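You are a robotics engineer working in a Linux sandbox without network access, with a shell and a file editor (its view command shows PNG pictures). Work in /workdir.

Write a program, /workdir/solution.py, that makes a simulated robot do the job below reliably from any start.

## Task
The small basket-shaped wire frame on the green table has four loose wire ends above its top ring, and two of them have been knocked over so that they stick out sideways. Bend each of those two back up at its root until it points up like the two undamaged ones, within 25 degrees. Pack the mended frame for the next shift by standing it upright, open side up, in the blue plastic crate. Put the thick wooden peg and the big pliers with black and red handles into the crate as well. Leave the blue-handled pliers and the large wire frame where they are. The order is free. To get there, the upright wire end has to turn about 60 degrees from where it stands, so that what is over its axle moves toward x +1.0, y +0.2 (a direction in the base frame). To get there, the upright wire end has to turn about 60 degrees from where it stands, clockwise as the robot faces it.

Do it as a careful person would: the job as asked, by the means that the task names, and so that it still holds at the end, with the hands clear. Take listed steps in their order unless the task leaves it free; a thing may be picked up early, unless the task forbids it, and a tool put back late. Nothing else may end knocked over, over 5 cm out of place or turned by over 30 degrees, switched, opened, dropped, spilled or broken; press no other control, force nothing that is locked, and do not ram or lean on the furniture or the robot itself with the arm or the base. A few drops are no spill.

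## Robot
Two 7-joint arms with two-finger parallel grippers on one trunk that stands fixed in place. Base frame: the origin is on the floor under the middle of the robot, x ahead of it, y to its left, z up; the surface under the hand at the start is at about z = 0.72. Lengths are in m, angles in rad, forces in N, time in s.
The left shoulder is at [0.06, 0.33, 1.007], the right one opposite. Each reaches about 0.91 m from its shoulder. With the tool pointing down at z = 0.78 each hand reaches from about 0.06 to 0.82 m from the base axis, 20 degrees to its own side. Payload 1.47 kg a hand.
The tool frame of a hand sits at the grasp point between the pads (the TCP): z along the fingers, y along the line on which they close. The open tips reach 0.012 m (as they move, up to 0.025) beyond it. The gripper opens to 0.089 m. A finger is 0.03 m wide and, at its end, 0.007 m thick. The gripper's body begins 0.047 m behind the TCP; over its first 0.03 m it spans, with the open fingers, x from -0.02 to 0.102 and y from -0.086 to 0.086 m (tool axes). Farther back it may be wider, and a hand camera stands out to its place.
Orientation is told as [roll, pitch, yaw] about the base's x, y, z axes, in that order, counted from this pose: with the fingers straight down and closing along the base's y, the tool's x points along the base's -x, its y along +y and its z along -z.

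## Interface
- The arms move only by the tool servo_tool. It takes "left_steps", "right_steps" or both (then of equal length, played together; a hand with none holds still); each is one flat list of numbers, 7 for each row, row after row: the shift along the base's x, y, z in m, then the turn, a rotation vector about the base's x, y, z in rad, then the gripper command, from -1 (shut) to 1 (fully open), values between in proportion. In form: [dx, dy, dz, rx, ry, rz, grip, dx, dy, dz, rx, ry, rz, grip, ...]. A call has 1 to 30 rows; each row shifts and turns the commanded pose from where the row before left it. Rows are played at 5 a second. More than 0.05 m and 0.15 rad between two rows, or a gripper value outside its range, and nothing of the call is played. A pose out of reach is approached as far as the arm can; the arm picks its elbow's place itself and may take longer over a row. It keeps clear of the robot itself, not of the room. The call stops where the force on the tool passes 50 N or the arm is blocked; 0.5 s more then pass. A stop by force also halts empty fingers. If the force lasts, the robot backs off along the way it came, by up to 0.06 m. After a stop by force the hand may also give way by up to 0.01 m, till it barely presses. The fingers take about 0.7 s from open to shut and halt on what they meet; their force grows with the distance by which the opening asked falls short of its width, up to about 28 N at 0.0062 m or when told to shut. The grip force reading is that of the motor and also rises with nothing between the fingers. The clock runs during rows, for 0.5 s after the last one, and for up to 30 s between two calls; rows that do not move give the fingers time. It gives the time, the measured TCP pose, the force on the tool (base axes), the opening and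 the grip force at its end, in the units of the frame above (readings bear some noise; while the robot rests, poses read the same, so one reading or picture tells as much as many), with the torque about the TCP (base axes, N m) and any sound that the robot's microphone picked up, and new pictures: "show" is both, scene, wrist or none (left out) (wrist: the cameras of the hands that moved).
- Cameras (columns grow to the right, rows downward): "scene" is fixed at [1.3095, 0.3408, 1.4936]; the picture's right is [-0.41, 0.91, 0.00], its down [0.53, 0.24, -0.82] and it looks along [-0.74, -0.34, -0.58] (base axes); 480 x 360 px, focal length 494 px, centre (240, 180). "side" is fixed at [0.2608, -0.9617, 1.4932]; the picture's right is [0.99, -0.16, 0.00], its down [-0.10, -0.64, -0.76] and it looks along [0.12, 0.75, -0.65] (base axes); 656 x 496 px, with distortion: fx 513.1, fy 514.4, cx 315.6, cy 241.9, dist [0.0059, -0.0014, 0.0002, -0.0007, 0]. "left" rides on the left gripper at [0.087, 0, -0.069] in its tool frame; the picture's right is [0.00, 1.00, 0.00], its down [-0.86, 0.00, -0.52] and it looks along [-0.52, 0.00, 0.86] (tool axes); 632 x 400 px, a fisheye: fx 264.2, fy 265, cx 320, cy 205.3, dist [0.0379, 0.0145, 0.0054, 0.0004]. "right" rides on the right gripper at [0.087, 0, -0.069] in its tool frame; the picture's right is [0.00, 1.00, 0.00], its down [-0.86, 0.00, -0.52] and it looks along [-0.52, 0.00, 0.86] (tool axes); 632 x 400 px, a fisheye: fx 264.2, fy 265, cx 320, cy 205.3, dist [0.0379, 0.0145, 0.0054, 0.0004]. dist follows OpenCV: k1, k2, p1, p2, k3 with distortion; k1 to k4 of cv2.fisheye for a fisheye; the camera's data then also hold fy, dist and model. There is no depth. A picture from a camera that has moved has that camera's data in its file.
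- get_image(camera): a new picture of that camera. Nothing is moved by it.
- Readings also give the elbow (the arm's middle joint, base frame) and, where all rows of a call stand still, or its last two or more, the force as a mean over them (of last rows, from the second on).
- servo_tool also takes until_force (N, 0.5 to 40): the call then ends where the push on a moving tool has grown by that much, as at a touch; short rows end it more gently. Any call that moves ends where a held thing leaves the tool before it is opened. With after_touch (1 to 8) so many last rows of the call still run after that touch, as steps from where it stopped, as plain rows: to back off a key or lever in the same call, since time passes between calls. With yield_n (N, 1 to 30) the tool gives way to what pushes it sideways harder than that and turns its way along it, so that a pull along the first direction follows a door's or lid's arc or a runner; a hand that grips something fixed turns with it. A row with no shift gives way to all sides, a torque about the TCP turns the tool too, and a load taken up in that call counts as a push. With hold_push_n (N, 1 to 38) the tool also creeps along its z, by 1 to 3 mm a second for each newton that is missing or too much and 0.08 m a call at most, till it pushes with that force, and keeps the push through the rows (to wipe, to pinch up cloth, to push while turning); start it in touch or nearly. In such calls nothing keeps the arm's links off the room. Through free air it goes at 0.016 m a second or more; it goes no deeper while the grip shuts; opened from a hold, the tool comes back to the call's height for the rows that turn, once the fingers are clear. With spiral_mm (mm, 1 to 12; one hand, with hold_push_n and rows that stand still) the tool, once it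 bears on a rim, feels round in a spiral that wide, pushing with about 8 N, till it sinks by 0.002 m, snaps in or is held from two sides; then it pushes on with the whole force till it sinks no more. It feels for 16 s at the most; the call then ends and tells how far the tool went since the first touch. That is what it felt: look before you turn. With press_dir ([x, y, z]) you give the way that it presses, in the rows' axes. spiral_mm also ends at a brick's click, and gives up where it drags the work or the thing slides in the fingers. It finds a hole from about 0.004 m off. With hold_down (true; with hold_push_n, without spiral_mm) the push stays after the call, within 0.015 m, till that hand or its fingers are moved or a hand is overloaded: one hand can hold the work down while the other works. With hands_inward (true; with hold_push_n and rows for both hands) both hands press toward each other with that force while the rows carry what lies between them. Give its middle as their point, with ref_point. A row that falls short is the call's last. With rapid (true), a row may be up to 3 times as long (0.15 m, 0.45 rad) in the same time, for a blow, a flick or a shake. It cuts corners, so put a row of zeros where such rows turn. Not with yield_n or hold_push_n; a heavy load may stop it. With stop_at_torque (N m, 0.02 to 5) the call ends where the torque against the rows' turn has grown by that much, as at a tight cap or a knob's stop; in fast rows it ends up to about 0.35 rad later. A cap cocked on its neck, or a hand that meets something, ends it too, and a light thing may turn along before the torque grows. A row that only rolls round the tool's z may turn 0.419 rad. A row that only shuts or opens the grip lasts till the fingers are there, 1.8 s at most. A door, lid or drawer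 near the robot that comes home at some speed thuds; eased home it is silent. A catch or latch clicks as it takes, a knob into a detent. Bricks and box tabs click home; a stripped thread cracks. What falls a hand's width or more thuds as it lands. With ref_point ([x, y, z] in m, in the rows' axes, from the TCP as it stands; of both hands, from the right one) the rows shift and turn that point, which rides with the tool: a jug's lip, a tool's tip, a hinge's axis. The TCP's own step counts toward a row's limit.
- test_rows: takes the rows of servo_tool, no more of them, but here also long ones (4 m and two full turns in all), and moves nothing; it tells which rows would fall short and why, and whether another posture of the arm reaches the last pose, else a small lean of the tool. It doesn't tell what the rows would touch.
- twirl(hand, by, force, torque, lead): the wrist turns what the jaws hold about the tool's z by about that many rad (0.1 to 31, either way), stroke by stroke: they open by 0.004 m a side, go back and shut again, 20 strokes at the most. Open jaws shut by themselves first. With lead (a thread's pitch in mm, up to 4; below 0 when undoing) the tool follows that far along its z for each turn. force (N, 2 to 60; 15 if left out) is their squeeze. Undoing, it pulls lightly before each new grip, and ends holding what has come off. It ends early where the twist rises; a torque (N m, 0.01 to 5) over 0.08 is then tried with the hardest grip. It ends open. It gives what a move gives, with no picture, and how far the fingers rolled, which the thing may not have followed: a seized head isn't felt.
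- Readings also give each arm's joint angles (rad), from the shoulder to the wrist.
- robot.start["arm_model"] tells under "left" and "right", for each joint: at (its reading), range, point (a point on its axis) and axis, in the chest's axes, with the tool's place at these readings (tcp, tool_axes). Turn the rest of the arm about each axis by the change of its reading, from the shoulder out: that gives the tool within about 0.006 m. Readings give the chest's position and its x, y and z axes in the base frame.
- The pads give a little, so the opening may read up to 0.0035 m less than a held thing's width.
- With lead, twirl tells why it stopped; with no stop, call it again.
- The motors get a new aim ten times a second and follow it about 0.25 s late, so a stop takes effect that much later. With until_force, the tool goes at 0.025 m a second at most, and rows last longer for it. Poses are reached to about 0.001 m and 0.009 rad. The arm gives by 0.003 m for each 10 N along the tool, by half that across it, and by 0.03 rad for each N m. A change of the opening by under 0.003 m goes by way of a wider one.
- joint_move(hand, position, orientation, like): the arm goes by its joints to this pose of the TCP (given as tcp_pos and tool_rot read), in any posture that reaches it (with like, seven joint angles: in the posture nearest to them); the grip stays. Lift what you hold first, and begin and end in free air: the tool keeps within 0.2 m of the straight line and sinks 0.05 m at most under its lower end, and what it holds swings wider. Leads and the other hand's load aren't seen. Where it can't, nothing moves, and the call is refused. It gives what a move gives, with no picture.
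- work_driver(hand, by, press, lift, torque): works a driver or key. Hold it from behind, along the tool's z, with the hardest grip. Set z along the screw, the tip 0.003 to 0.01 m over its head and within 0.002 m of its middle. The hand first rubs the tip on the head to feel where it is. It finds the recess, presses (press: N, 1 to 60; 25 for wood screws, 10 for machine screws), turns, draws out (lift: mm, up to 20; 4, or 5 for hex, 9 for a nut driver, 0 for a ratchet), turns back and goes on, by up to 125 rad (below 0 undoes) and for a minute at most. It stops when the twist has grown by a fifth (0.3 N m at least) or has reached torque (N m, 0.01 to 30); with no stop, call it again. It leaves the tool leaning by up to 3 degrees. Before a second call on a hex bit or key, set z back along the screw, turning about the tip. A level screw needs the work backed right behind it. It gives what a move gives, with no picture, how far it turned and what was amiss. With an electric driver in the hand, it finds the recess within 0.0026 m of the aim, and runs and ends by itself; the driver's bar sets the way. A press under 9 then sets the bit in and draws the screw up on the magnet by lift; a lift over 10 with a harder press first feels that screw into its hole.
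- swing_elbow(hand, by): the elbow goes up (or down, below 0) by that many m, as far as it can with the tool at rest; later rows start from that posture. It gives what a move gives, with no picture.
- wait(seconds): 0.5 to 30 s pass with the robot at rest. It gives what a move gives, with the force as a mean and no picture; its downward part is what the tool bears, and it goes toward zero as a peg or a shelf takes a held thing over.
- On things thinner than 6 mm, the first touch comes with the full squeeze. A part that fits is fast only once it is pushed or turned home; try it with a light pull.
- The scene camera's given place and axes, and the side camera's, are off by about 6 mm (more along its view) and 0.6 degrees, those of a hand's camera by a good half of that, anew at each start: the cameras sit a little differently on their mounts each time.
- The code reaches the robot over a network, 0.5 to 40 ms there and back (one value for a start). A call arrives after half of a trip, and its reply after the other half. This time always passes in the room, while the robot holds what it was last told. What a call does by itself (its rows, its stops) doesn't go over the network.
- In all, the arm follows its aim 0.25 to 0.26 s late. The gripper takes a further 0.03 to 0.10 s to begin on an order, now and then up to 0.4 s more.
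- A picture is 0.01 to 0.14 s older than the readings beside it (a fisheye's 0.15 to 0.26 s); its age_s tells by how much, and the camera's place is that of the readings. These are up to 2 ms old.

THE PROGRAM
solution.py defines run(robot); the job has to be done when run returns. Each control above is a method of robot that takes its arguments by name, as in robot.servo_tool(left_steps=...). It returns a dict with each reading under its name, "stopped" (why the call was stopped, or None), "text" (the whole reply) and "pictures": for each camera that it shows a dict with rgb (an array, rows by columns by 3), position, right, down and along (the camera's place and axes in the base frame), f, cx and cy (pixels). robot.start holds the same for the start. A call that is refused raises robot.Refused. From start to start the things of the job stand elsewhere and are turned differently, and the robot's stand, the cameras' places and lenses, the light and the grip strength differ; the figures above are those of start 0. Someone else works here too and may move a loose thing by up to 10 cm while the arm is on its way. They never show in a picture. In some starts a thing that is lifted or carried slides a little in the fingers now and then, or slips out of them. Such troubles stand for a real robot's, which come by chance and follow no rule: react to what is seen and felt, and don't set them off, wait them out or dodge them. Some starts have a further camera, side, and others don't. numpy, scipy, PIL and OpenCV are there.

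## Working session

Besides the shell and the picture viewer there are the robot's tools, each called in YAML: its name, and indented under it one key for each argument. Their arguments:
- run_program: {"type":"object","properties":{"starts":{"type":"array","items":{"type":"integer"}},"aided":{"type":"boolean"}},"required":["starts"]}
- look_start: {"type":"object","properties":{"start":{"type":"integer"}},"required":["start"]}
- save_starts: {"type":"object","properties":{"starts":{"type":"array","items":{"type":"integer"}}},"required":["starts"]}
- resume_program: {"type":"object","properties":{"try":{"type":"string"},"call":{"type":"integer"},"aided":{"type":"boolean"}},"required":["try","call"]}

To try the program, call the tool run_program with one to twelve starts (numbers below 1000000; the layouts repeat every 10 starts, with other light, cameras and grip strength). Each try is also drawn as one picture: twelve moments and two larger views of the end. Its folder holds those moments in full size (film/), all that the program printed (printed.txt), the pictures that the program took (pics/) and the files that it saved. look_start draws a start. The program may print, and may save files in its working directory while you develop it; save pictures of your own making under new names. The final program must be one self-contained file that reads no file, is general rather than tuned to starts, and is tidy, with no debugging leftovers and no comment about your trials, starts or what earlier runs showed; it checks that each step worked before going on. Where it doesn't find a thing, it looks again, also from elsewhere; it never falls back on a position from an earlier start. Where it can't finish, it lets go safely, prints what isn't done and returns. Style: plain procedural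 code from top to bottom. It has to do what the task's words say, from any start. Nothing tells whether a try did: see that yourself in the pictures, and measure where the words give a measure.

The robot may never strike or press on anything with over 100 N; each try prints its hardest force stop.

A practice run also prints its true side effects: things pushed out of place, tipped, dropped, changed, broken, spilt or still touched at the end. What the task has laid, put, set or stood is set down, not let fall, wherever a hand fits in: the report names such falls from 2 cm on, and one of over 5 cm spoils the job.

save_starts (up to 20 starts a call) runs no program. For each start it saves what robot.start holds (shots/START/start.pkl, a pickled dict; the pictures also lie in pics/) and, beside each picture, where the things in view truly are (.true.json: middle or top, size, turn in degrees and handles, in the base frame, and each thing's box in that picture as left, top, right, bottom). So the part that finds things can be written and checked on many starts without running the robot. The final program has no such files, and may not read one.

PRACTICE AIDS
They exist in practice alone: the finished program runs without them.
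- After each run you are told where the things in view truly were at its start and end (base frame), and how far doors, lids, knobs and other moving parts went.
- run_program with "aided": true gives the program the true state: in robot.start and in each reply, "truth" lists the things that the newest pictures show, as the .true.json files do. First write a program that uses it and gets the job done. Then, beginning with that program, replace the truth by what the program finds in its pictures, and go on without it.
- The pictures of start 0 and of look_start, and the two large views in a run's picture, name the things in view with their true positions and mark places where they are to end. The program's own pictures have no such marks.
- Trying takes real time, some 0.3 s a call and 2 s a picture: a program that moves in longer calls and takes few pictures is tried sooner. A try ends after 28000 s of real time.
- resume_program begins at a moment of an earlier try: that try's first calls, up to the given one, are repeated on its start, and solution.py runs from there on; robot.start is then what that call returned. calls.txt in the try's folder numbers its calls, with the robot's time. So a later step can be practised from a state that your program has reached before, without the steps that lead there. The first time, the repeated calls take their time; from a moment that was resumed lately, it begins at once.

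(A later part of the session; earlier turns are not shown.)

View /workdir/v/m.png

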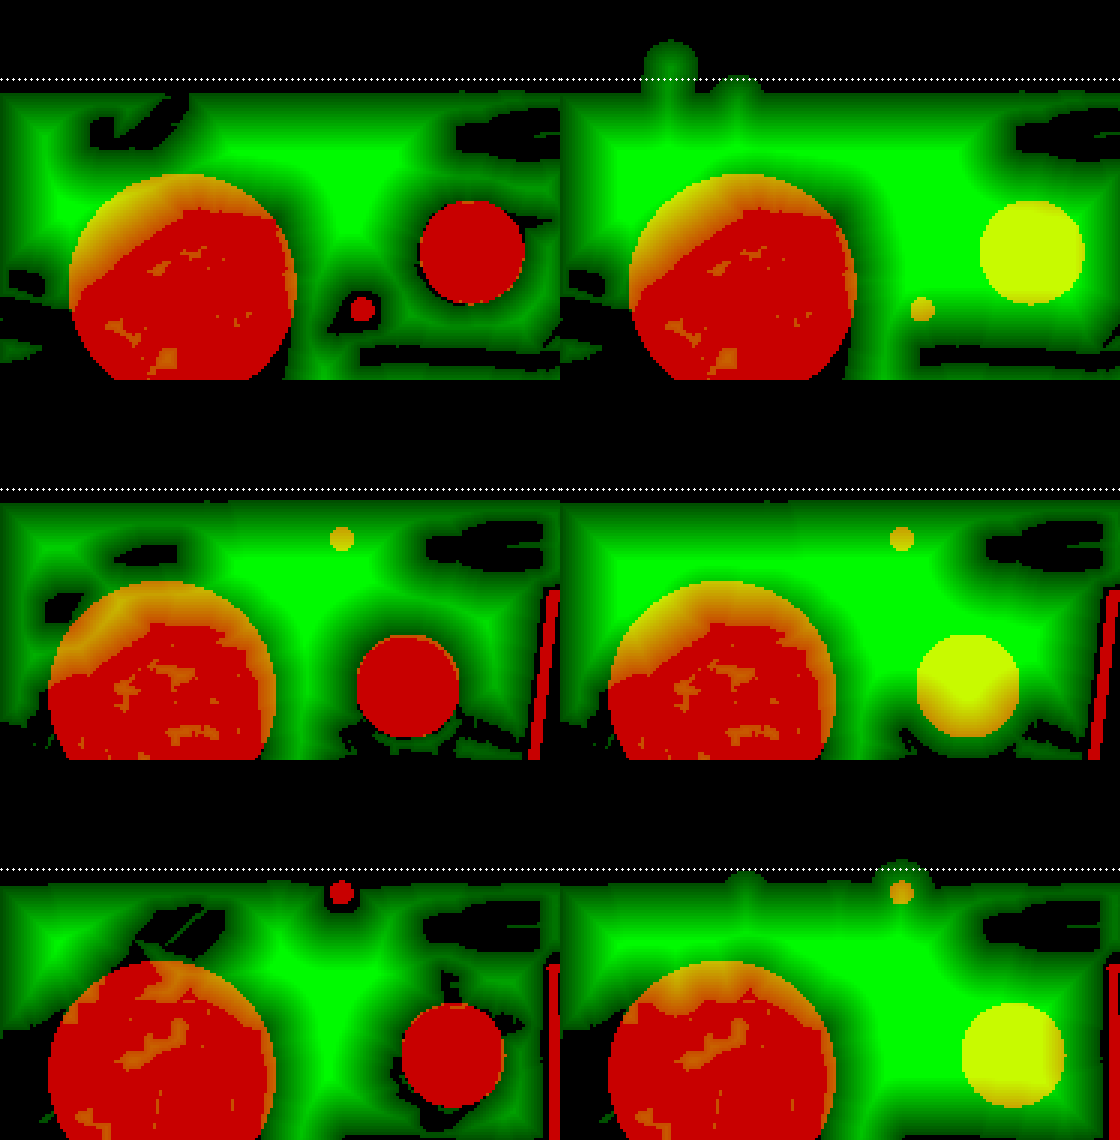

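```bash
cd /workdir && wc -l p*.py && cat p1_head.py && cat p2_see.py
```

```text
   87 p1_head.py
  357 p2_see.py
  342 p3_move.py
  642 p4_job.py
   85 p5_dev.py
 1513 total
"""Mend the small wire frame and pack it into the crate with the peg and the big pliers."""
import contextlib
import itertools

import cv2
import numpy as np
from scipy import ndimage, optimize
from scipy.spatial.transform import Rotation

# Sizes of the things (m, rad).
TABLE = 0.72
RINGS = ((0.0853, 0.0993), (0.0794, 0.0496), (0.0668, 0.0006))  # radius and height, top ring first
RING_R, RING_H = RINGS[0]
END_LENGTH, UPRIGHT = 0.082, np.radians(3.5)  # a wire end, and the outward lean of an undamaged one
GIVE = np.radians(3)  # how far the fingers swing before a wire end follows
PIVOT = 0.052  # from the middle of the pliers to their joint
PEG_R, PEG_H = 0.02, 0.12
CRATE_HALF = np.array([0.2, 0.15])
CRATE_H, CRATE_WALL, CRATE_FLOOR = 0.172, 0.019, 0.013
BIG_R, BIG_H = 0.19, 0.30

# The robot.
SIDE = {"left": 1, "right": -1}
SHOULDER = np.array([0.06, 0.33, 1.007])
UPPER_ARM, FOREARM = 0.298, 0.351
WRIST_BACK, WRIST_ASIDE = 0.247, 0.076  # from the TCP to the forearm's end, along and across the tool
ELBOW_STRAIGHT = 0.45  # the elbow joint's reading at full stretch
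OPEN = 0.089
LIFT = 0.04  # how high a thing is carried over the table
UP = np.array([0.0, 0.0, 1.0])
DOWN_POSE = np.diag([-1.0, 1.0, -1.0])

# For each grip, the opening on the way to it, and the least and greatest opening once it holds.
GRIPS = {"ring": (0.04, 0.001, 0.012), "straight": (0.075, 0.033, 0.046), "aslant": (0.066, 0.033, 0.046),
         "both handles": (0.086, 0.055, 0.068), "one handle": (0.036, 0.011, 0.024), "neck": (0.086, 0.03, 0.068)}
# Ways to pinch a wire end (degrees): the closing line's skew from the end's axle, and the wire's slant on the pads.
# The greater the skew, the less the stroke depends on friction, but the further the hand has to lean.
PINCHES = ((90, 0), (70, 20), (-70, 20), (52, 35), (-52, 35))

# What is known while the job runs.
NOW = {}    # the latest readings
ASKED = {}  # for each hand, the opening last asked for
SEEN = {}   # the things that stand or lie somewhere, by name
HELD = {}   # for each hand that holds a thing: its name, how it stood, the pose that gripped it, the opening
CLOTH = {}  # a grid over the table, and the pictures' votes for bare cloth at each of its points
SNAGS = []  # poses that were tried and should rather not be tried again
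JOLTS = []  # places at which a hand ran hard into something


class Failed(Exception):
    """A step could not be done."""


class Lost(Failed):
    """A thing is not to be seen from anywhere."""


class Slipped(Failed):
    """A thing has left the fingers."""


def heading(angle):
    angle = np.asarray(angle, float)
    return np.stack([np.cos(angle), np.sin(angle), np.zeros_like(angle)], -1)


def wrap(angle):
    return (angle + np.pi) % (2 * np.pi) - np.pi


def turned(vector):
    return Rotation.from_rotvec(vector).as_matrix()


def circle(count):
    return np.linspace(0, 2 * np.pi, count, endpoint=False)


def apart(a, b):
    """Level distance between two places."""
    return np.hypot(a[0] - b[0], a[1] - b[1])


def shoulder(hand):
    return SHOULDER * (1, SIDE[hand], 1)


# ---------------------------------------------------------------- cameras

def project(pic, points):
    """Pixel places of points in the base frame."""
    d = np.asarray(points, float) - pic["position"]
    x, y, z = d @ pic["right"], d @ pic["down"], d @ pic["along"]
    if pic.get("model") == "fisheye":
        k, r = pic["dist"], np.hypot(x, y) + 1e-9
        t = np.minimum(np.arctan2(r, z), 1.6)
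        s = t * np.polyval([k[3], k[2], k[1], k[0], 1], t * t) / r
    else:
        s = 1 / np.maximum(z, 1e-3)
    return np.stack([pic["cx"] + pic["f"] * x * s, pic["cy"] + pic.get("fy", pic["f"]) * y * s], -1)


def rays(pic, pixels):
    """Unit directions of pixels in the base frame."""
    x = (pixels[..., 0] - pic["cx"]) / pic["f"]
    y = (pixels[..., 1] - pic["cy"]) / pic.get("fy", pic["f"])
    z = np.ones_like(x)
    if pic.get("model") == "fisheye":
        k, r = pic["dist"], np.hypot(x, y) + 1e-9
        t = r
        for _ in range(8):
            t = r / np.polyval([k[3], k[2], k[1], k[0], 1], t * t)
        x, y, z = x / r * np.sin(t), y / r * np.sin(t), np.cos(t)
    d = x[..., None] * pic["right"] + y[..., None] * pic["down"] + z[..., None] * pic["along"]
    return d / np.linalg.norm(d, axis=-1, keepdims=True)


def sample(image, pixels):
    """Image values at pixel places, zero outside the picture."""
    flat = pixels.reshape(-1, 2).astype(np.float32)
    grid = np.pad(flat, ((0, -len(flat) % 512), (0, 0))).reshape(-1, 512, 2)
    values = cv2.remap(image, grid, None, cv2.INTER_LINEAR)
    return values.reshape((-1,) + image.shape[2:])[:len(flat)].reshape(pixels.shape[:-1] + image.shape[2:])


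def plane(centre, half, step, z):
    """A level grid of points around a centre; rows run along x."""
    half = np.broadcast_to(half, 2)
    xs, ys = (centre[i] + step * np.arange(-round(half[i] / step), round(half[i] / step) + 1) for i in (0, 1))
    return np.stack(np.broadcast_arrays(xs[:, None], ys[None, :], z), -1)


def ramp(value, low, high):
    return np.clip((value - low) / (high - low), 0, 1).astype(np.float32)


def hand_boxes(opening):
    """Boxes (lower corner, upper corner) that hold the hand, in its tool frame."""
    half, knuckle = opening / 2, 0.058 + 0.03 * np.sqrt(opening / 0.089)
    tip = 0.025 - 0.013 * (opening / 0.089) ** 2
    return np.array([
        [[-0.016, half, -0.022], [0.016, half + 0.012, tip]],
        [[-0.016, -half - 0.012, -0.022], [0.016, -half, tip]],
        [[-0.016, half, -0.047], [0.016, half + 0.028, -0.018]],
        [[-0.016, -half - 0.028, -0.047], [0.016, -half, -0.018]],
        [[-0.016, -knuckle, -0.085], [0.016, knuckle, -0.047]],
        [[-0.036, -0.053, -0.16], [0.036, 0.053, -0.047]],
        [[-0.06, -0.02, -0.118], [-0.036, 0.02, -0.076]],
        [[0.07, -0.015, -0.1], [0.106, 0.015, -0.06]],
        [[0.036, -0.007, -0.125], [0.075, 0.007, -0.088]],
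        [[-0.05, -0.055, -0.3], [0.05, 0.055, -0.16]]])


def prepare(pic, place, axes, opening):
    """Add colour layers and a wire filter to the picture of a hand that has this place, axes and opening."""
    pic = dict(pic)
    rgb = cv2.GaussianBlur(pic["rgb"].astype(np.float32), (0, 0), 0.6)
    r, g, b = np.moveaxis(rgb + 4, -1, 0)
    valid = (cv2.GaussianBlur(rgb.max(2), (0, 0), 1.5) > 8).astype(np.uint8)
    grid = np.stack(np.meshgrid(*[np.linspace(0, 1, 4)] * 3), -1).reshape(-1, 3)
    for low, high in hand_boxes(opening)[:4]:
        finger = project(pic, place + (low + grid * (high - low)) @ axes.T)
        cv2.fillConvexPoly(valid, cv2.convexHull(finger.astype(np.int32)), 0)
    valid[int(0.86 * len(valid)):] = 0
    valid = cv2.erode(valid, np.ones((9, 9), np.uint8))
    pic["valid"] = valid = valid.astype(np.float32)
    pic["green"] = ramp(g / np.maximum(r, b), 1.1, 1.45) * valid
    pic["blue"] = ramp(b / r, 1.3, 1.5) * ramp(b / g, 1.08, 1.22) * valid
    pic["red"] = ramp(r / np.maximum(g, b), 1.4, 1.8) * valid
    pic["wood"] = ramp(r / g, 0.98, 1.1) * ramp(r / g, 1.7, 1.55) * ramp(g / b, 1.12, 1.22) * ramp(r, 40, 55) * valid
    pic["dark"] = ramp(g / np.maximum(r, b), 1.45, 1.1) * ramp(g, 150, 110) * (1 - pic["blue"]) * valid
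    high, low = rgb.max(2), rgb.min(2)
    colour = 0.5 * np.log(high - low + 10) + (high - low) / (high + 12)
    for layer, image in (("grey wire", colour), ("dark wire", 1.5 * np.log(high + 10))):
        pic[layer] = np.stack([ndimage.gaussian_filter(image, 1.3, order) * valid * 1.3 ** 2
                               for order in ((0, 2), (1, 1), (2, 0))], -1)
    xx, xy, yy = np.moveaxis(pic["grey wire"], -1, 0)
    pic["ridge"] = np.maximum((xx + yy) / 2 + np.hypot((xx - yy) / 2, xy), 0)
    return pic


def wire_along(pic, points, directions, layer="grey wire"):
    """How much the picture shows a thin wire through these points in these directions (-0.3 to 1)."""
    at = project(pic, points)
    t = project(pic, points + 0.001 * directions) - at
    t /= np.linalg.norm(t, axis=-1, keepdims=True) + 1e-9
    xx, xy, yy = np.moveaxis(sample(pic[layer], at), -1, 0)
    across = t[..., 1] ** 2 * xx - 2 * t[..., 0] * t[..., 1] * xy + t[..., 0] ** 2 * yy
    lengthwise = xx + yy - across
    return np.maximum(np.tanh((across - 0.7 * np.abs(lengthwise)) / 0.05), -0.3)


def climb(score, start, steps):
    """Local maximum of score near start, and its value."""
    start, steps = np.asarray(start, float), np.asarray(steps, float)
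    simplex = np.vstack([np.zeros(len(start)), np.eye(len(start))])
    best = optimize.minimize(lambda v: -score(start + v * steps), simplex[0], method="Nelder-Mead",
                             options={"initial_simplex": simplex, "xatol": 0.05, "fatol": 1.0, "maxfev": 200})
    return start + best.x * steps, -best.fun


# ---------------------------------------------------------------- the small frame

def ring_score(pic, feet, count):
    """Mean wire response along the rings, as far as they are in view, for frames that stand at these feet."""
    a = circle(count)
    points = np.asarray(feet)[..., None, None, :] + np.array([r * heading(a) + h * UP for r, h in RINGS])
    shown = sample(pic["valid"], project(pic, points)).mean((-1, -2))
    return wire_along(pic, points, heading(a + np.pi / 2)).mean((-1, -2)) / np.maximum(shown, 0.6)


def fit_rings(pic, feet):
    """The small frame, standing upright close to one of these feet."""
    fits = []
    for foot in feet:
        view = foot + 0.05 * UP - pic["position"]
        tries = (foot + plane((0, 0), 0.006, 0.002, 0)[:, :, None]
                 + np.linspace(-0.012, 0.012, 7)[:, None] * view / np.linalg.norm(view)).reshape(-1, 3)
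        scores = ring_score(pic, tries, 48)
        fits.append((scores.max(), *tries[scores.argmax()]))
    foot, score = climb(lambda f: ring_score(pic, f, 96), max(fits)[1:], [0.0015] * 3)
    return {"at": np.array([foot[0], foot[1], feet[0][2]]), "foot": foot, "score": score}


def find_rings(pic, centre, half, floor):
    """The small frame standing upright at this floor height, found by its three rings."""
    step = 0.0025
    grid = plane(centre, np.add(half, 0.09), step, floor)
    ridge = np.tanh(pic["ridge"] / 0.05)
    radius = np.linalg.norm(plane((0, 0), 0.1, step, 0), axis=-1)
    total = 0
    for r, h in RINGS:
        band, wide = (np.exp(-0.5 * ((radius - r) / s) ** 2) for s in (0.002, 0.007))
        kernel = band / band.sum() - wide / wide.sum()
        total = total + cv2.filter2D(sample(ridge, project(pic, grid + h * UP)), -1, kernel)
    total[np.any(np.abs(grid[..., :2] - centre[:2]) > half, -1)] = -1
    peaks = np.argwhere(total == ndimage.maximum_filter(total, 7))
    return fit_rings(pic, grid[tuple(peaks[np.argsort(-total[tuple(peaks.T)])[:6]].T)])


def end_direction(azimuth, lean):
    lean = np.asarray(lean, float)[..., None]
    return heading(azimuth) * np.sin(lean) + UP * np.cos(lean)


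def rib_points(azimuths):
    heights = np.linspace(0.006, RING_H - 0.004, 20)
    radii = np.interp(heights, [h for _, h in RINGS[::-1]], [r for r, _ in RINGS[::-1]])
    return heading(azimuths)[:, None] * radii[:, None] + heights[:, None] * UP


def end_scores(pic, foot, azimuths, leans, rib):
    """Evidence for a wire end at each azimuth and lean; what rings, ribs or fingers cover counts little."""
    unclear = (1 - pic["valid"]).astype(np.float32)
    wires = [r * heading(np.linspace(0, 2 * np.pi, 49)) + h * UP for r, h in RINGS] + list(rib_points(rib + circle(8)))
    cv2.polylines(unclear, [np.round(project(pic, foot + w)).astype(np.int32) for w in wires], False, 1, 3)
    directions = end_direction(azimuths[:, None], leans[None, :])[:, :, None]
    points = (foot + RING_R * heading(azimuths)[:, None, None] + RING_H * UP
              + directions * np.linspace(0.008, 0.07, 24)[:, None])
    clear = sample(1 - unclear, project(pic, points))
    wire = np.maximum(*(wire_along(pic, points, directions, layer) for layer in ("grey wire", "dark wire")))
    return (clear * wire + 0.2 * (1 - clear)).mean(-1)


def find_ends(views):
    """Azimuth of a wire end, the outward leans of all four in turn, and how sure the least sure of them is.

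    views are pairs of a picture and the frame's foot in it.
    """
    azimuths, leans = circle(360), np.radians(np.arange(-36, 101, 2))
    ribs = rib_points(azimuths)
    rib_score = sum(wire_along(pic, foot + ribs, np.gradient(ribs, axis=1) / 0.004).mean(-1) for pic, foot in views)
    rib = azimuths[rib_score.reshape(8, -1).mean(0).argmax()]
    around = (rib + circle(8)[:, None] + np.radians([-1, 0, 1])).ravel()
    score = np.mean([end_scores(pic, foot, around, leans, rib).reshape(8, 3, -1).max(1) for pic, foot in views], 0)
    first = int(score[1::2].max(1).sum() > score[::2].max(1).sum())
    found, sure = [], []
    for row in score[first::2]:
        rival = np.abs(leans - leans[row.argmax()]) > 0.25 + 0.3 * abs(leans[row.argmax()])
        found.append(np.average(leans[~rival], weights=np.exp(row[~rival] / 0.03)))
        sure.append(row.max() - row[rival].max())
    return rib + first * np.pi / 4, np.array(found), min(sure)


# ---------------------------------------------------------------- the other things

def pliers_shape():
    """Points (towards the head, across) of the pliers' red parts, dark parts and surroundings."""
    u, v = plane((0, 0), (0.124, 0.048), 0.002, 0)[..., :2].reshape(-1, 2).T
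    middle = np.interp(u, [-0.096, -0.07, -0.04, -0.01, 0.012, 0.028], [0.02, 0.0245, 0.0245, 0.021, 0.016, 0.0115])
    handle = np.hypot(np.abs(v) - middle, u - np.clip(u, -0.096, 0.028)) - 0.008
    head = np.maximum(np.abs(v) - np.interp(u, [0.08, 0.105], [0.015, 0.005]), np.abs(u - 0.068) - 0.037)
    outside = np.minimum(handle, head)
    collar = np.abs(u - 0.012) < 0.019
    inlay = (np.abs(u + 0.064) < 0.026) & (np.abs(v) > 0.022)
    points = np.stack([u, v], -1)
    return (points[(handle < 0) & collar], points[(outside < 0) & ~collar & ~inlay],
            points[(outside > 0) & (outside < 0.008)])


def opened(points, spread):
    """Where points of the shut pliers go when these open by an angle."""
    u, v = np.moveaxis(np.subtract(points, (PIVOT, 0)), -1, 0)
    a = np.sign(u * v) * spread / 2
    return np.stack([PIVOT + u * np.cos(a) - v * np.sin(a), u * np.sin(a) + v * np.cos(a)], -1)


def laid(points, place, yaw):
    """Flat points (along, across) laid out at a place and turned by yaw."""
    points = np.asarray(points, float)
    return place + points[..., :1] * heading(yaw) + points[..., 1:2] * heading(yaw + np.pi / 2)


def find_pliers(pic, centre, half, floor):
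    """The red and black pliers lying at this floor height; the yaw points to their head."""
    step, z = 0.004, floor + 0.011
    layers, shape = (pic["red"], pic["dark"], np.maximum(pic["green"], pic["blue"])), pliers_shape()
    grid = plane(centre, np.add(half, 0.13), step, z)
    pixels = project(pic, grid)
    flat = [sample(layer, pixels) for layer in layers]
    edges = step * np.arange(-33.5, 34)
    fits = []
    for yaw, spread in itertools.product(circle(60), (0, 0.17, 0.34, 0.5)):
        total = 1
        for image, points in zip(flat, shape):
            kernel = np.histogram2d(*laid(opened(points, spread), 0, yaw)[:, :2].T, bins=edges)[0] / len(points)
            total = total * cv2.filter2D(image, -1, kernel, borderType=cv2.BORDER_CONSTANT)
        total[np.any(np.abs(grid[..., :2] - centre[:2]) > half, -1)] = 0
        fits.append((total.max(), *grid.reshape(-1, 3)[total.argmax(), :2], yaw, spread))

    def score(v):
        return np.prod([sample(layer, project(pic, laid(opened(points, v[3]), (v[0], v[1], z), v[2]))).mean()
                        for layer, points in zip(layers, shape)]) ** (1 / 3)

    (x, y, yaw, spread), best = climb(score, max(fits)[1:], [0.003, 0.003, 0.04, 0.05])
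    return {"at": np.array([x, y, floor]), "yaw": yaw, "spread": max(spread, 0), "score": best}


def pliers_shown(pic, pliers):
    """How much of the pliers shows where they were measured to be, as far as the fingers leave them in view."""
    body = opened(np.vstack(pliers_shape()[:2]), pliers["spread"])
    pixels = project(pic, laid(body, pliers["at"] + 0.011 * UP, pliers["yaw"]))
    return sample(np.maximum(pic["red"], pic["dark"]), pixels).sum() / (sample(pic["valid"], pixels).sum() + 1)


def peg_points(at, yaw=None):
    """The rims of a peg that stands at a place, or lies there along yaw."""
    rim = PEG_R * heading(circle(20))
    if yaw is None:
        return np.vstack([at + rim, at + rim + PEG_H * UP])
    rim = at + (PEG_R + rim[:, :1]) * UP + rim[:, 1:2] * heading(yaw + np.pi / 2)
    return np.vstack([rim + side * PEG_H / 2 * heading(yaw) for side in (-1, 1)])


def on_level(pic, pixels, z):
    """Where the rays of pixels meet a level plane."""
    d = rays(pic, np.asarray(pixels, float))
    return pic["position"] + d * ((z - pic["position"][2]) / np.minimum(d[..., 2:], -0.05))


def find_peg(pic, centre, half, floor):
    """The peg, standing or lying at this floor height, found by its outline."""
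    mask = cv2.morphologyEx((pic["wood"] > 0.5).astype(np.uint8), cv2.MORPH_CLOSE, np.ones((5, 5), np.uint8))
    count, labels, stats, middles = cv2.connectedComponentsWithStats(
        cv2.morphologyEx(mask, cv2.MORPH_OPEN, np.ones((5, 5), np.uint8)))
    ground, best = np.maximum(pic["green"], pic["blue"]), {"score": 0}
    for i in range(1, count):
        guess = on_level(pic, middles[i], floor + 0.04)
        left, _, width, _, area = stats[i]
        cut_off = left == 0 or left + width == mask.shape[1]
        if area < 100 or cut_off or np.any(np.abs(guess[:2] - centre[:2]) > np.add(half, 0.04)):
            continue
        blob = (labels == i).astype(np.uint8)
        band = (cv2.dilate(blob, np.ones((13, 13))) > cv2.dilate(blob, np.ones((5, 5)))) & (pic["valid"] > 0)
        if ground[band].sum() < 0.25 * band.sum():
            continue
        hull = cv2.convexHull(cv2.findNonZero(blob)).astype(np.float32)
        area = cv2.contourArea(hull)

        def overlap(v):
            model = project(pic, peg_points(np.array([v[0], v[1], floor]), *v[2:]))
            model = cv2.convexHull(model.astype(np.float32))
            shared = cv2.intersectConvexConvex(model, hull)[0]
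            return shared / (area + cv2.contourArea(model) - shared)

        middle = cv2.minAreaRect(hull)[0]
        standing = on_level(pic, middle, floor + PEG_H / 2)[:2]
        lying = max(((*on_level(pic, middle, floor + PEG_R)[:2], yaw) for yaw in circle(24)[:12]), key=overlap)
        for start in (standing, lying):
            fit, score = climb(overlap, start, [0.005, 0.005, 0.15][:len(start)])
            if score > best["score"]:
                best = {"at": np.array([fit[0], fit[1], floor]), "yaw": fit[2] if len(fit) > 2 else 0.0,
                        "standing": len(fit) == 2, "score": score}
    return best


def find_crate(pic, near=None):
    """The crate, from its outline; near is where it was seen before, if only that is to be checked."""
    mask = cv2.morphologyEx((pic["blue"] > 0.5).astype(np.uint8), cv2.MORPH_CLOSE, np.ones((5, 5), np.uint8))
    disc = cv2.getStructuringElement(cv2.MORPH_ELLIPSE, (11, 11))
    mask = cv2.morphologyEx(ndimage.binary_fill_holes(mask).astype(np.uint8), cv2.MORPH_OPEN, disc)
    contours = cv2.findContours(mask, cv2.RETR_EXTERNAL, cv2.CHAIN_APPROX_NONE)[0]
    if not contours:
        return {"score": 0}
    areas = [cv2.contourArea(contour) for contour in contours]
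    pieces = [piece for piece, area in zip(contours, areas) if area >= 0.08 * max(areas)]   # a load may cut it up
    filled = cv2.fillConvexPoly(np.zeros_like(mask), cv2.convexHull(np.vstack(pieces)), 1)
    pixels = np.argwhere(pic["valid"][::3, ::3] > 0)[:, ::-1] * 3
    inside, d = filled[pixels[:, 1], pixels[:, 0]] > 0, rays(pic, pixels.astype(float))
    if inside.sum() < 300:
        return {"score": 0}
    size = np.array([*CRATE_HALF, CRATE_H / 2])

    def overlap(v):
        axes = turned(v[2] * UP)
        eye, way = (pic["position"] - (v[0], v[1], TABLE + CRATE_H / 2)) @ axes, d @ axes + 1e-9
        first, second = (-size - eye) / way, (size - eye) / way
        hit = ramp(np.maximum(first, second).min(1) - np.minimum(first, second).max(1), -0.004, 0.004)
        shared = hit[inside].sum()
        return shared / (hit.sum() + inside.sum() - shared)

    if near:
        return dict(near, score=overlap([*near["at"][:2], near["yaw"]]))
    x, y, _ = on_level(pic, pixels[inside].mean(0), TABLE + 0.13)
    fit = max((climb(overlap, (x, y, yaw), [0.03, 0.03, 0.2]) for yaw in (0, np.pi / 2)), key=lambda f: f[1])[0]
    fit, score = climb(overlap, fit, [0.004, 0.004, 0.02])
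    return {"at": np.array([fit[0], fit[1], TABLE]), "yaw": wrap(2 * fit[2]) / 2, "score": score}


def find_big_frame(pic):
    """The large frame, taken as a ball full of wires."""
    density = cv2.GaussianBlur(ramp(pic["ridge"], 0.03, 0.1) * (1 - pic["blue"]), (0, 0), 5)
    pixels = np.argwhere(pic["valid"][::6, ::6] > 0)[:, ::-1] * 6
    wires, d = np.minimum(density[pixels[:, 1], pixels[:, 0]], 0.3) - 0.15, rays(pic, pixels.astype(float))

    def filled(v):
        way = np.array([v[0], v[1], TABLE + BIG_H / 2]) - pic["position"]
        miss = np.sqrt(np.maximum(way @ way - np.maximum(d @ way, 0) ** 2, 0))
        inside, band = ramp(miss, 0.205, 0.185), ramp(miss, 0.26, 0.24)
        return (wires @ inside / (inside.sum() + 50) - wires @ (band - inside) / ((band - inside).sum() + 50)) / 0.3

    start = max(plane((0.65, -0.4), (0.25, 0.4), 0.04, 0).reshape(-1, 3)[:, :2], key=filled)
    (x, y), score = climb(filled, start, [0.02, 0.02])
    return {"at": np.array([x, y, TABLE]), "score": score}
```

```bash
cd /workdir && cat p3_move.py
```

```text
# ---------------------------------------------------------------- room around the things

def pliers_rods(pliers):
    """Both handles and the head, as rods (one end, other end, radius)."""
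    ends = [[-0.096, 0.024], [0.02, 0.017], [-0.096, -0.024], [0.02, -0.017], [0.02, 0], [0.095, 0]]
    ends = laid(opened(ends, pliers["spread"]), pliers["at"] + 0.009 * UP, pliers["yaw"])
    return [(a, b, 0.011) for a, b in ends.reshape(3, 2, 3)]


def end_rods(frame):
    azimuths = frame["yaw"] + circle(4)
    roots = frame["at"] + RING_R * heading(azimuths) + RING_H * UP
    return [(a, b, 0.002) for a, b in zip(roots, roots + END_LENGTH * end_direction(azimuths, frame["leans"]))]


def outline(name, thing):
    """Points all over the outside of a thing."""
    if name == "peg":
        rims = peg_points(thing["at"], None if thing["standing"] else thing["yaw"]).reshape(2, -1, 3)
        return np.linspace(*rims, 5).reshape(-1, 3)
    if name == "pliers":
        offsets = laid([[0.01, 0], [-0.01, 0], [0, 0.01], [0, -0.01]], -0.009 * UP, thing["yaw"])
        return np.vstack([np.linspace(a, b, 5) + offset for a, b, _ in pliers_rods(thing) for offset in offsets])
    rings = (*RINGS, (0.024, 0.0))   # and one on its bottom, so that no thing fits in between
    return np.vstack([thing["at"] + r * heading(circle(24)) + h * UP for r, h in rings]
                     + [np.linspace(a, b, 5) for a, b, _ in end_rods(thing)])


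def crate_place(point):
    """A place along and across the crate, from its middle."""
    return ((point - SEEN["crate"]["at"]) @ turned(SEEN["crate"]["yaw"] * UP))[..., :2]


def in_crate(point):
    return "crate" in SEEN and bool(np.all(np.abs(crate_place(point)) < CRATE_HALF - CRATE_WALL / 2))


def seen_in_crate(name):
    return name in SEEN and in_crate(SEEN[name]["at"])


def gap(points, skip=()):
    """Distance of each point from the nearest thing seen, below zero inside it.

    skip names things to leave out, or parts of the small frame: its "basket", or a wire end by its number.
    """
    columns, rods = [], []
    for name, thing in SEEN.items():
        if name in skip:
            continue
        d = points - thing["at"]
        radius, height = np.hypot(d[..., 0], d[..., 1]), d[..., 2]
        if name == "crate":
            wall = np.abs(crate_place(points)) - CRATE_HALF + CRATE_WALL / 2
            wall = np.linalg.norm(np.maximum(wall, 0), axis=-1) - np.minimum(wall.max(-1), 0)
            columns.append((wall - CRATE_WALL / 2, height - CRATE_H))
        elif name == "big frame":
            columns.append((radius - BIG_R, height - BIG_H))
        elif name == "frame":
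            rods += [rod for i, rod in enumerate(end_rods(thing)) if i not in skip]
            if "basket" not in skip:
                columns.append((radius - RING_R - 0.002, height - RING_H - 0.002))
        elif name == "pliers":
            rods += pliers_rods(thing)
        elif thing["standing"]:
            columns.append((radius - PEG_R, height - PEG_H))
        else:
            rods.append((*laid([[-0.05, 0], [0.05, 0]], thing["at"] + PEG_R * UP, thing["yaw"]), PEG_R))
    least = np.ones(points.shape[:-1])
    for beside, above in columns:
        outside = np.hypot(np.maximum(beside, 0), np.maximum(above, 0))
        least = np.minimum(least, outside + np.minimum(np.maximum(beside, above), 0))
    for a, b, radius in rods:
        part = np.clip((points - a) @ (b - a) / ((b - a) @ (b - a)), 0, 1)
        least = np.minimum(least, np.linalg.norm(points - a - part[..., None] * (b - a), axis=-1) - radius)
    return least


def hand_points(opening, first=0):
    """Points on the outside of the hand's boxes, from the given box on, in the tool frame."""
    points = []
    for low, high in hand_boxes(opening)[first:]:
        counts = np.minimum(np.ceil((high - low) / 0.015).astype(int) + 1, 7)
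        grid = np.stack(np.meshgrid(*map(np.linspace, low, high, counts)), -1).reshape(-1, 3)
        points.append(grid[np.any((grid == low) | (grid == high), -1)])
    return np.vstack(points)


def load_points(hand):
    """Points of the thing that a hand holds, in its tool frame."""
    if hand not in HELD:
        return np.zeros((0, 3))
    name, thing, pose, _ = HELD[hand]
    points = outline(name, thing)
    if "droop" in thing:
        points = np.vstack([points, points - thing["droop"] * UP])
    return (points - pose[:3]) @ axes_of(pose)


def clearance(poses, points, skip=()):
    """For each pose, the least gap between the things seen and some points of the tool frame."""
    poses = np.atleast_2d(poses)
    return gap(poses[:, None, :3] + points @ np.swapaxes(axes_of(poses), 1, 2), skip).min(1)


def keeps_clear(poses, ends, points, wanted):
    """Whether poses keep so far from each thing; less will do near an end of the way that is closer to it."""
    for name in SEEN:
        others = set(SEEN) - {name}
        near = [clearance(end, points, others) - 0.004 + 0.2 * apart(poses.T, end) for end in ends]
        if np.any(clearance(poses, points, others) < np.minimum(np.min(near, 0), wanted)):
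            return False
    return True


# ---------------------------------------------------------------- poses
# A pose is [x, y, z, yaw, tilt about x, tilt about y]. The yaw is not wrapped: the wrist has end stops.

def make_pose(at, yaw, lean=0.0, toward=0.0):
    """The hand points down, but for its back, which leans toward an azimuth."""
    return np.array([*at, yaw, *(lean * heading(toward + np.pi / 2))[:2]])


def axes_of(pose):
    tilt = np.concatenate([pose[..., 4:], np.zeros_like(pose[..., :1])], -1)
    return turned(tilt) @ turned(pose[..., 3:4] * UP) @ DOWN_POSE


def shifted(pose, by):
    return pose + np.array([*by, 0, 0, 0])


def backed(pose, by):
    """The pose drawn back along its fingers."""
    return shifted(pose, -by * axes_of(pose)[:, 2])


def poses_of(places, axes):
    """The poses that have these places and tool axes, in turn."""
    tilts = np.cross(UP, -axes[:, :, 2])
    sines = np.linalg.norm(tilts, axis=1, keepdims=True)
    tilts *= np.arctan2(sines, -axes[:, 2:, 2]) / (sines + 1e-12)
    x, y, _ = -(turned(-tilts) @ axes)[:, :, 0].T
    return np.column_stack([places, np.unwrap(np.arctan2(y, x)), tilts[:, :2]])


def pose_now(hand):
    axes = Rotation.from_euler("xyz", NOW[hand + "_tool_rot"]).as_matrix() @ DOWN_POSE
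    pose = poses_of([NOW[hand + "_tcp_pos"]], axes[None])[0]
    arm = pose[:3] - WRIST_BACK * axes[:, 2] - shoulder(hand)
    rough = np.arctan2(arm[1], arm[0]) + SIDE[hand] * (NOW[hand + "_joint angles"][-1] + np.pi)
    pose[3] = rough + wrap(pose[3] - rough)
    return pose


def for_hand(hand, poses):
    """The poses with their yaw between this wrist's end stops, and the least reach that they leave to spare.

    Reach also runs out where the hand comes in line with the forearm, as the wrist may flip over there.
    """
    poses, side = np.array(poses), SIDE[hand]
    along = axes_of(poses)[..., 2]
    arm = poses[:, :3] - WRIST_BACK * along - shoulder(hand)
    out = arm - np.sum(arm * along, 1, keepdims=True) * along
    wrist = arm - WRIST_ASIDE * out / np.linalg.norm(out, axis=1, keepdims=True)
    stretch, azimuth = np.linalg.norm(wrist, axis=1), np.arctan2(arm[:, 1], arm[:, 0])
    sag = np.arccos(np.clip((stretch ** 2 + FOREARM ** 2 - UPPER_ARM ** 2) / (2 * stretch * FOREARM), -1, 1))
    pitch = np.arcsin(wrist[:, 2] / stretch) - sag - 0.222
    bent = np.sum(along * heading(azimuth), 1) * np.sin(pitch) - along[:, 2] * np.cos(pitch)
    twist = side * (poses[:, 3] - azimuth)
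    whole_turns = twist[-1] - twist[-1] % (2 * np.pi)
    poses[:, 3] -= side * whole_turns
    twist_left = np.pi - 0.12 - np.abs(twist - whole_turns - np.pi)
    limits = UPPER_ARM + FOREARM - stretch, stretch - 0.15, arm[:, 0] - 0.14, 0.12 * twist_left, 0.1 * bent + 0.008
    return poses, np.min(limits)


def poses_along(start, goals, step=0.045, turn=0.125):
    """Poses from the start through the goals in straight lines, at most so far apart."""
    poses = [start]
    for goal in goals:
        change = goal - poses[-1]
        count = int(np.ceil(max(np.linalg.norm(change[:3]) / step, np.linalg.norm(change[3:]) / turn)))
        poses += list(np.linspace(poses[-1], goal, count + 1)[1:])
    return np.array(poses)


def rows_along(hand, poses):
    """The rows that take a hand from each of the poses to the next."""
    axes = axes_of(poses)
    turns = Rotation.from_matrix(axes[1:] @ np.swapaxes(axes[:-1], 1, 2)).as_rotvec()
    grip = np.full(len(turns), 2 * ASKED[hand] / OPEN - 1)
    return np.column_stack([np.diff(poses[:, :3], axis=0), turns, grip]).tolist()


def snags_among(poses):
    return sum(np.linalg.norm(pose[:3] - old[:3]) < 0.015 and np.abs(axes_of(pose) - axes_of(old)).max() < 0.3
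               for old in SNAGS for pose in poses)


def ranked(hand, options, points, skip=(), wanted=0.025):
    """The options (poses, cost, label) that a hand can reach, best first, with their room up to that wanted."""
    plans, yaw = [], pose_now(hand)[3]
    for poses, cost, label in options:
        poses, spare = for_hand(hand, poses)
        if spare > 0.004:
            room = min(clearance(poses, points, skip).min(), wanted) - 0.012 * snags_among(poses)
            merit = room + 0.3 * min(spare, 0.035) - cost - 0.0004 * abs(poses[0, 3] - yaw)
            plans.append({"hand": hand, "poses": poses, "room": room, "spare": spare, "merit": merit, "label": label})
    return sorted(plans, key=lambda plan: -plan["merit"])


def first_reachable(robot, plans, needed=True):
    """The first of the plans that the robot's own check passes."""
    for plan in plans[:15]:
        hand = plan["hand"]
        rows = rows_along(hand, poses_along(pose_now(hand), plan["poses"], 0.3, 0.8))
        if not any("fall short" in key for key in robot.test_rows(**{hand + "_steps": sum(rows, [])})):
            return plan
    if needed:
        raise Failed("no way for a hand to get there")
    return None


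# ---------------------------------------------------------------- moving

def play(robot, hand, rows, **options):
    """Play rows, and tell why they were stopped, if they were."""
    NOW.update(robot.servo_tool(**{hand + "_steps": sum(rows, [])}, **options))
    if "passed its limit" in str(NOW["stopped"]):
        JOLTS.append(NOW[hand + "_tcp_pos"])
    if hand in HELD and ("left the tool" in str(NOW["stopped"]) or NOW[hand + "_grip_width"] < 0.3 * HELD[hand][3]):
        name, thing, *_ = HELD.pop(hand)
        x, y, _ = NOW[hand + "_tcp_pos"]
        SEEN[name] = dict(thing, at=np.array([x, y, TABLE]))
        raise Slipped(f"the {name} slipped out of the fingers")
    return NOW["stopped"]


def glide(robot, hand, goals, step=0.045, turn=0.125, **options):
    """Move through poses in straight lines, gently when loaded; tell why the move was stopped, if it was."""
    if hand in HELD:
        step, turn = min(step, 0.018), min(turn, 0.08)
    poses = poses_along(pose_now(hand), goals, step, turn)
    for i in range(0, len(poses) - 1, 28):
        part = poses[i:i + 29]
        if hand in HELD:
            part = np.pad(part, ((2, 2), (0, 0)), "edge")
            part = (part[:-2] + part[1:-1] + part[2:]) / 3
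        stopped = play(robot, hand, rows_along(hand, part), **options)
        if stopped:
            return stopped
    return None


def move(robot, hand, goal, step=0.045, exact=True, **options):
    """Move in a straight line, and make sure of getting there."""
    for _ in range(3):
        if glide(robot, hand, [goal], step, **options):
            raise Failed(f"the {hand} hand was stopped on its way")
        miss = np.abs(pose_now(hand) - goal)
        if not exact or (miss[:3].max() < 0.004 and miss[3:].max() < 0.04):
            return
    raise Failed(f"the {hand} hand fell short")


def way_to(hand, goal):
    """The corners of the lowest way to a pose that clears everything: straight, or up, across and down."""
    start = pose_now(hand)
    points = np.vstack([hand_points(ASKED[hand]), load_points(hand)])

    def free(a, b):
        return keeps_clear(poses_along(a, [b], 0.02), (start, goal), points, 0.035)

    if free(start, goal):
        return [goal]
    for z in np.arange(max(start[2], goal[2]) if hand in HELD else start[2], 1.2, 0.02):
        corners = [shifted(pose, max(z - pose[2], 0) * UP) for pose in (start, goal)]
        if free(*corners):
            break
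    return [*corners, goal]


def follow(robot, hand, way, exact=True):
    for corner in way[:-1]:
        if np.abs(corner - pose_now(hand)).max() > 0.005:
            move(robot, hand, corner, exact=False)
    move(robot, hand, way[-1], exact=exact)


def travel(robot, hand, goal, exact=True):
    follow(robot, hand, way_to(hand, goal), exact)


def set_fingers(robot, hand, *openings):
    """Take the fingers through some openings; give the one that they come to."""
    ASKED[hand] = openings[-1]
    play(robot, hand, [[0.0] * 6 + [2 * opening / OPEN - 1] for opening in openings])
    return NOW[hand + "_grip_width"]


def park(robot, hand):
    side = SIDE[hand]
    goal = make_pose((0.3, side * 0.56, 1.12), side * 1.4)
    if apart(pose_now(hand), goal) > 0.03:
        travel(robot, hand, goal, exact=False)


def straighten(robot, hand):
    """Stretch an arm whose elbow has bent backward; so bent, it lets the hand go up but not inward."""
    if NOW[hand + "_joint angles"][3] < ELBOW_STRAIGHT:
        glide(robot, hand, [shifted(pose_now(hand), 0.1 * UP)])


def unwind(robot, hand):
    """Bring an empty arm back to a plain posture if its shoulder has wound up, its elbow sunk or its wrist flipped."""
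    joints, pose = NOW[hand + "_joint angles"], pose_now(hand)
    wound = max(abs(joints[0]), abs(joints[2]), abs(joints[4])) > 1.9
    if hand in HELD or not (wound or joints[3] < ELBOW_STRAIGHT or NOW[hand + "_elbow"][2] < 1.12):
        return
    base = shoulder(hand)
    azimuth = np.arctan2(pose[1] - base[1], pose[0] - base[0])
    at = base + min(apart(pose, base), 0.5) * heading(azimuth) + 0.15 * UP
    twist = np.clip(SIDE[hand] * (pose[3] - azimuth), 0.5, 5.7)
    yaw = azimuth + SIDE[hand] * twist
    high = make_pose(at, yaw)
    if joints[5] < 0:   # a flipped wrist bends too little to point down from up there
        high = np.array([*at, *pose[3:]]) + make_pose((0, 0, 0), 0, -0.7, azimuth)
    for _ in range(3):
        straighten(robot, hand)
        travel(robot, hand, high, exact=False)
        if NOW[hand + "_tcp_pos"][2] > at[2] - 0.06:
            break
    else:   # a move by the joints swings wide
        raise Failed(f"the {hand} arm does not get up")
    like = [-SIDE[hand] * azimuth, 0.0, 0.0, 1.7, 0.0, 1.6, twist - np.pi]
    NOW.update(robot.joint_move(hand=hand, position=at.tolist(), orientation=[0.0, 0.0, float(wrap(yaw))],
                                like=[float(angle) for angle in like]))
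    if NOW["stopped"]:
        raise Failed(f"the {hand} arm was stopped on its way")
```

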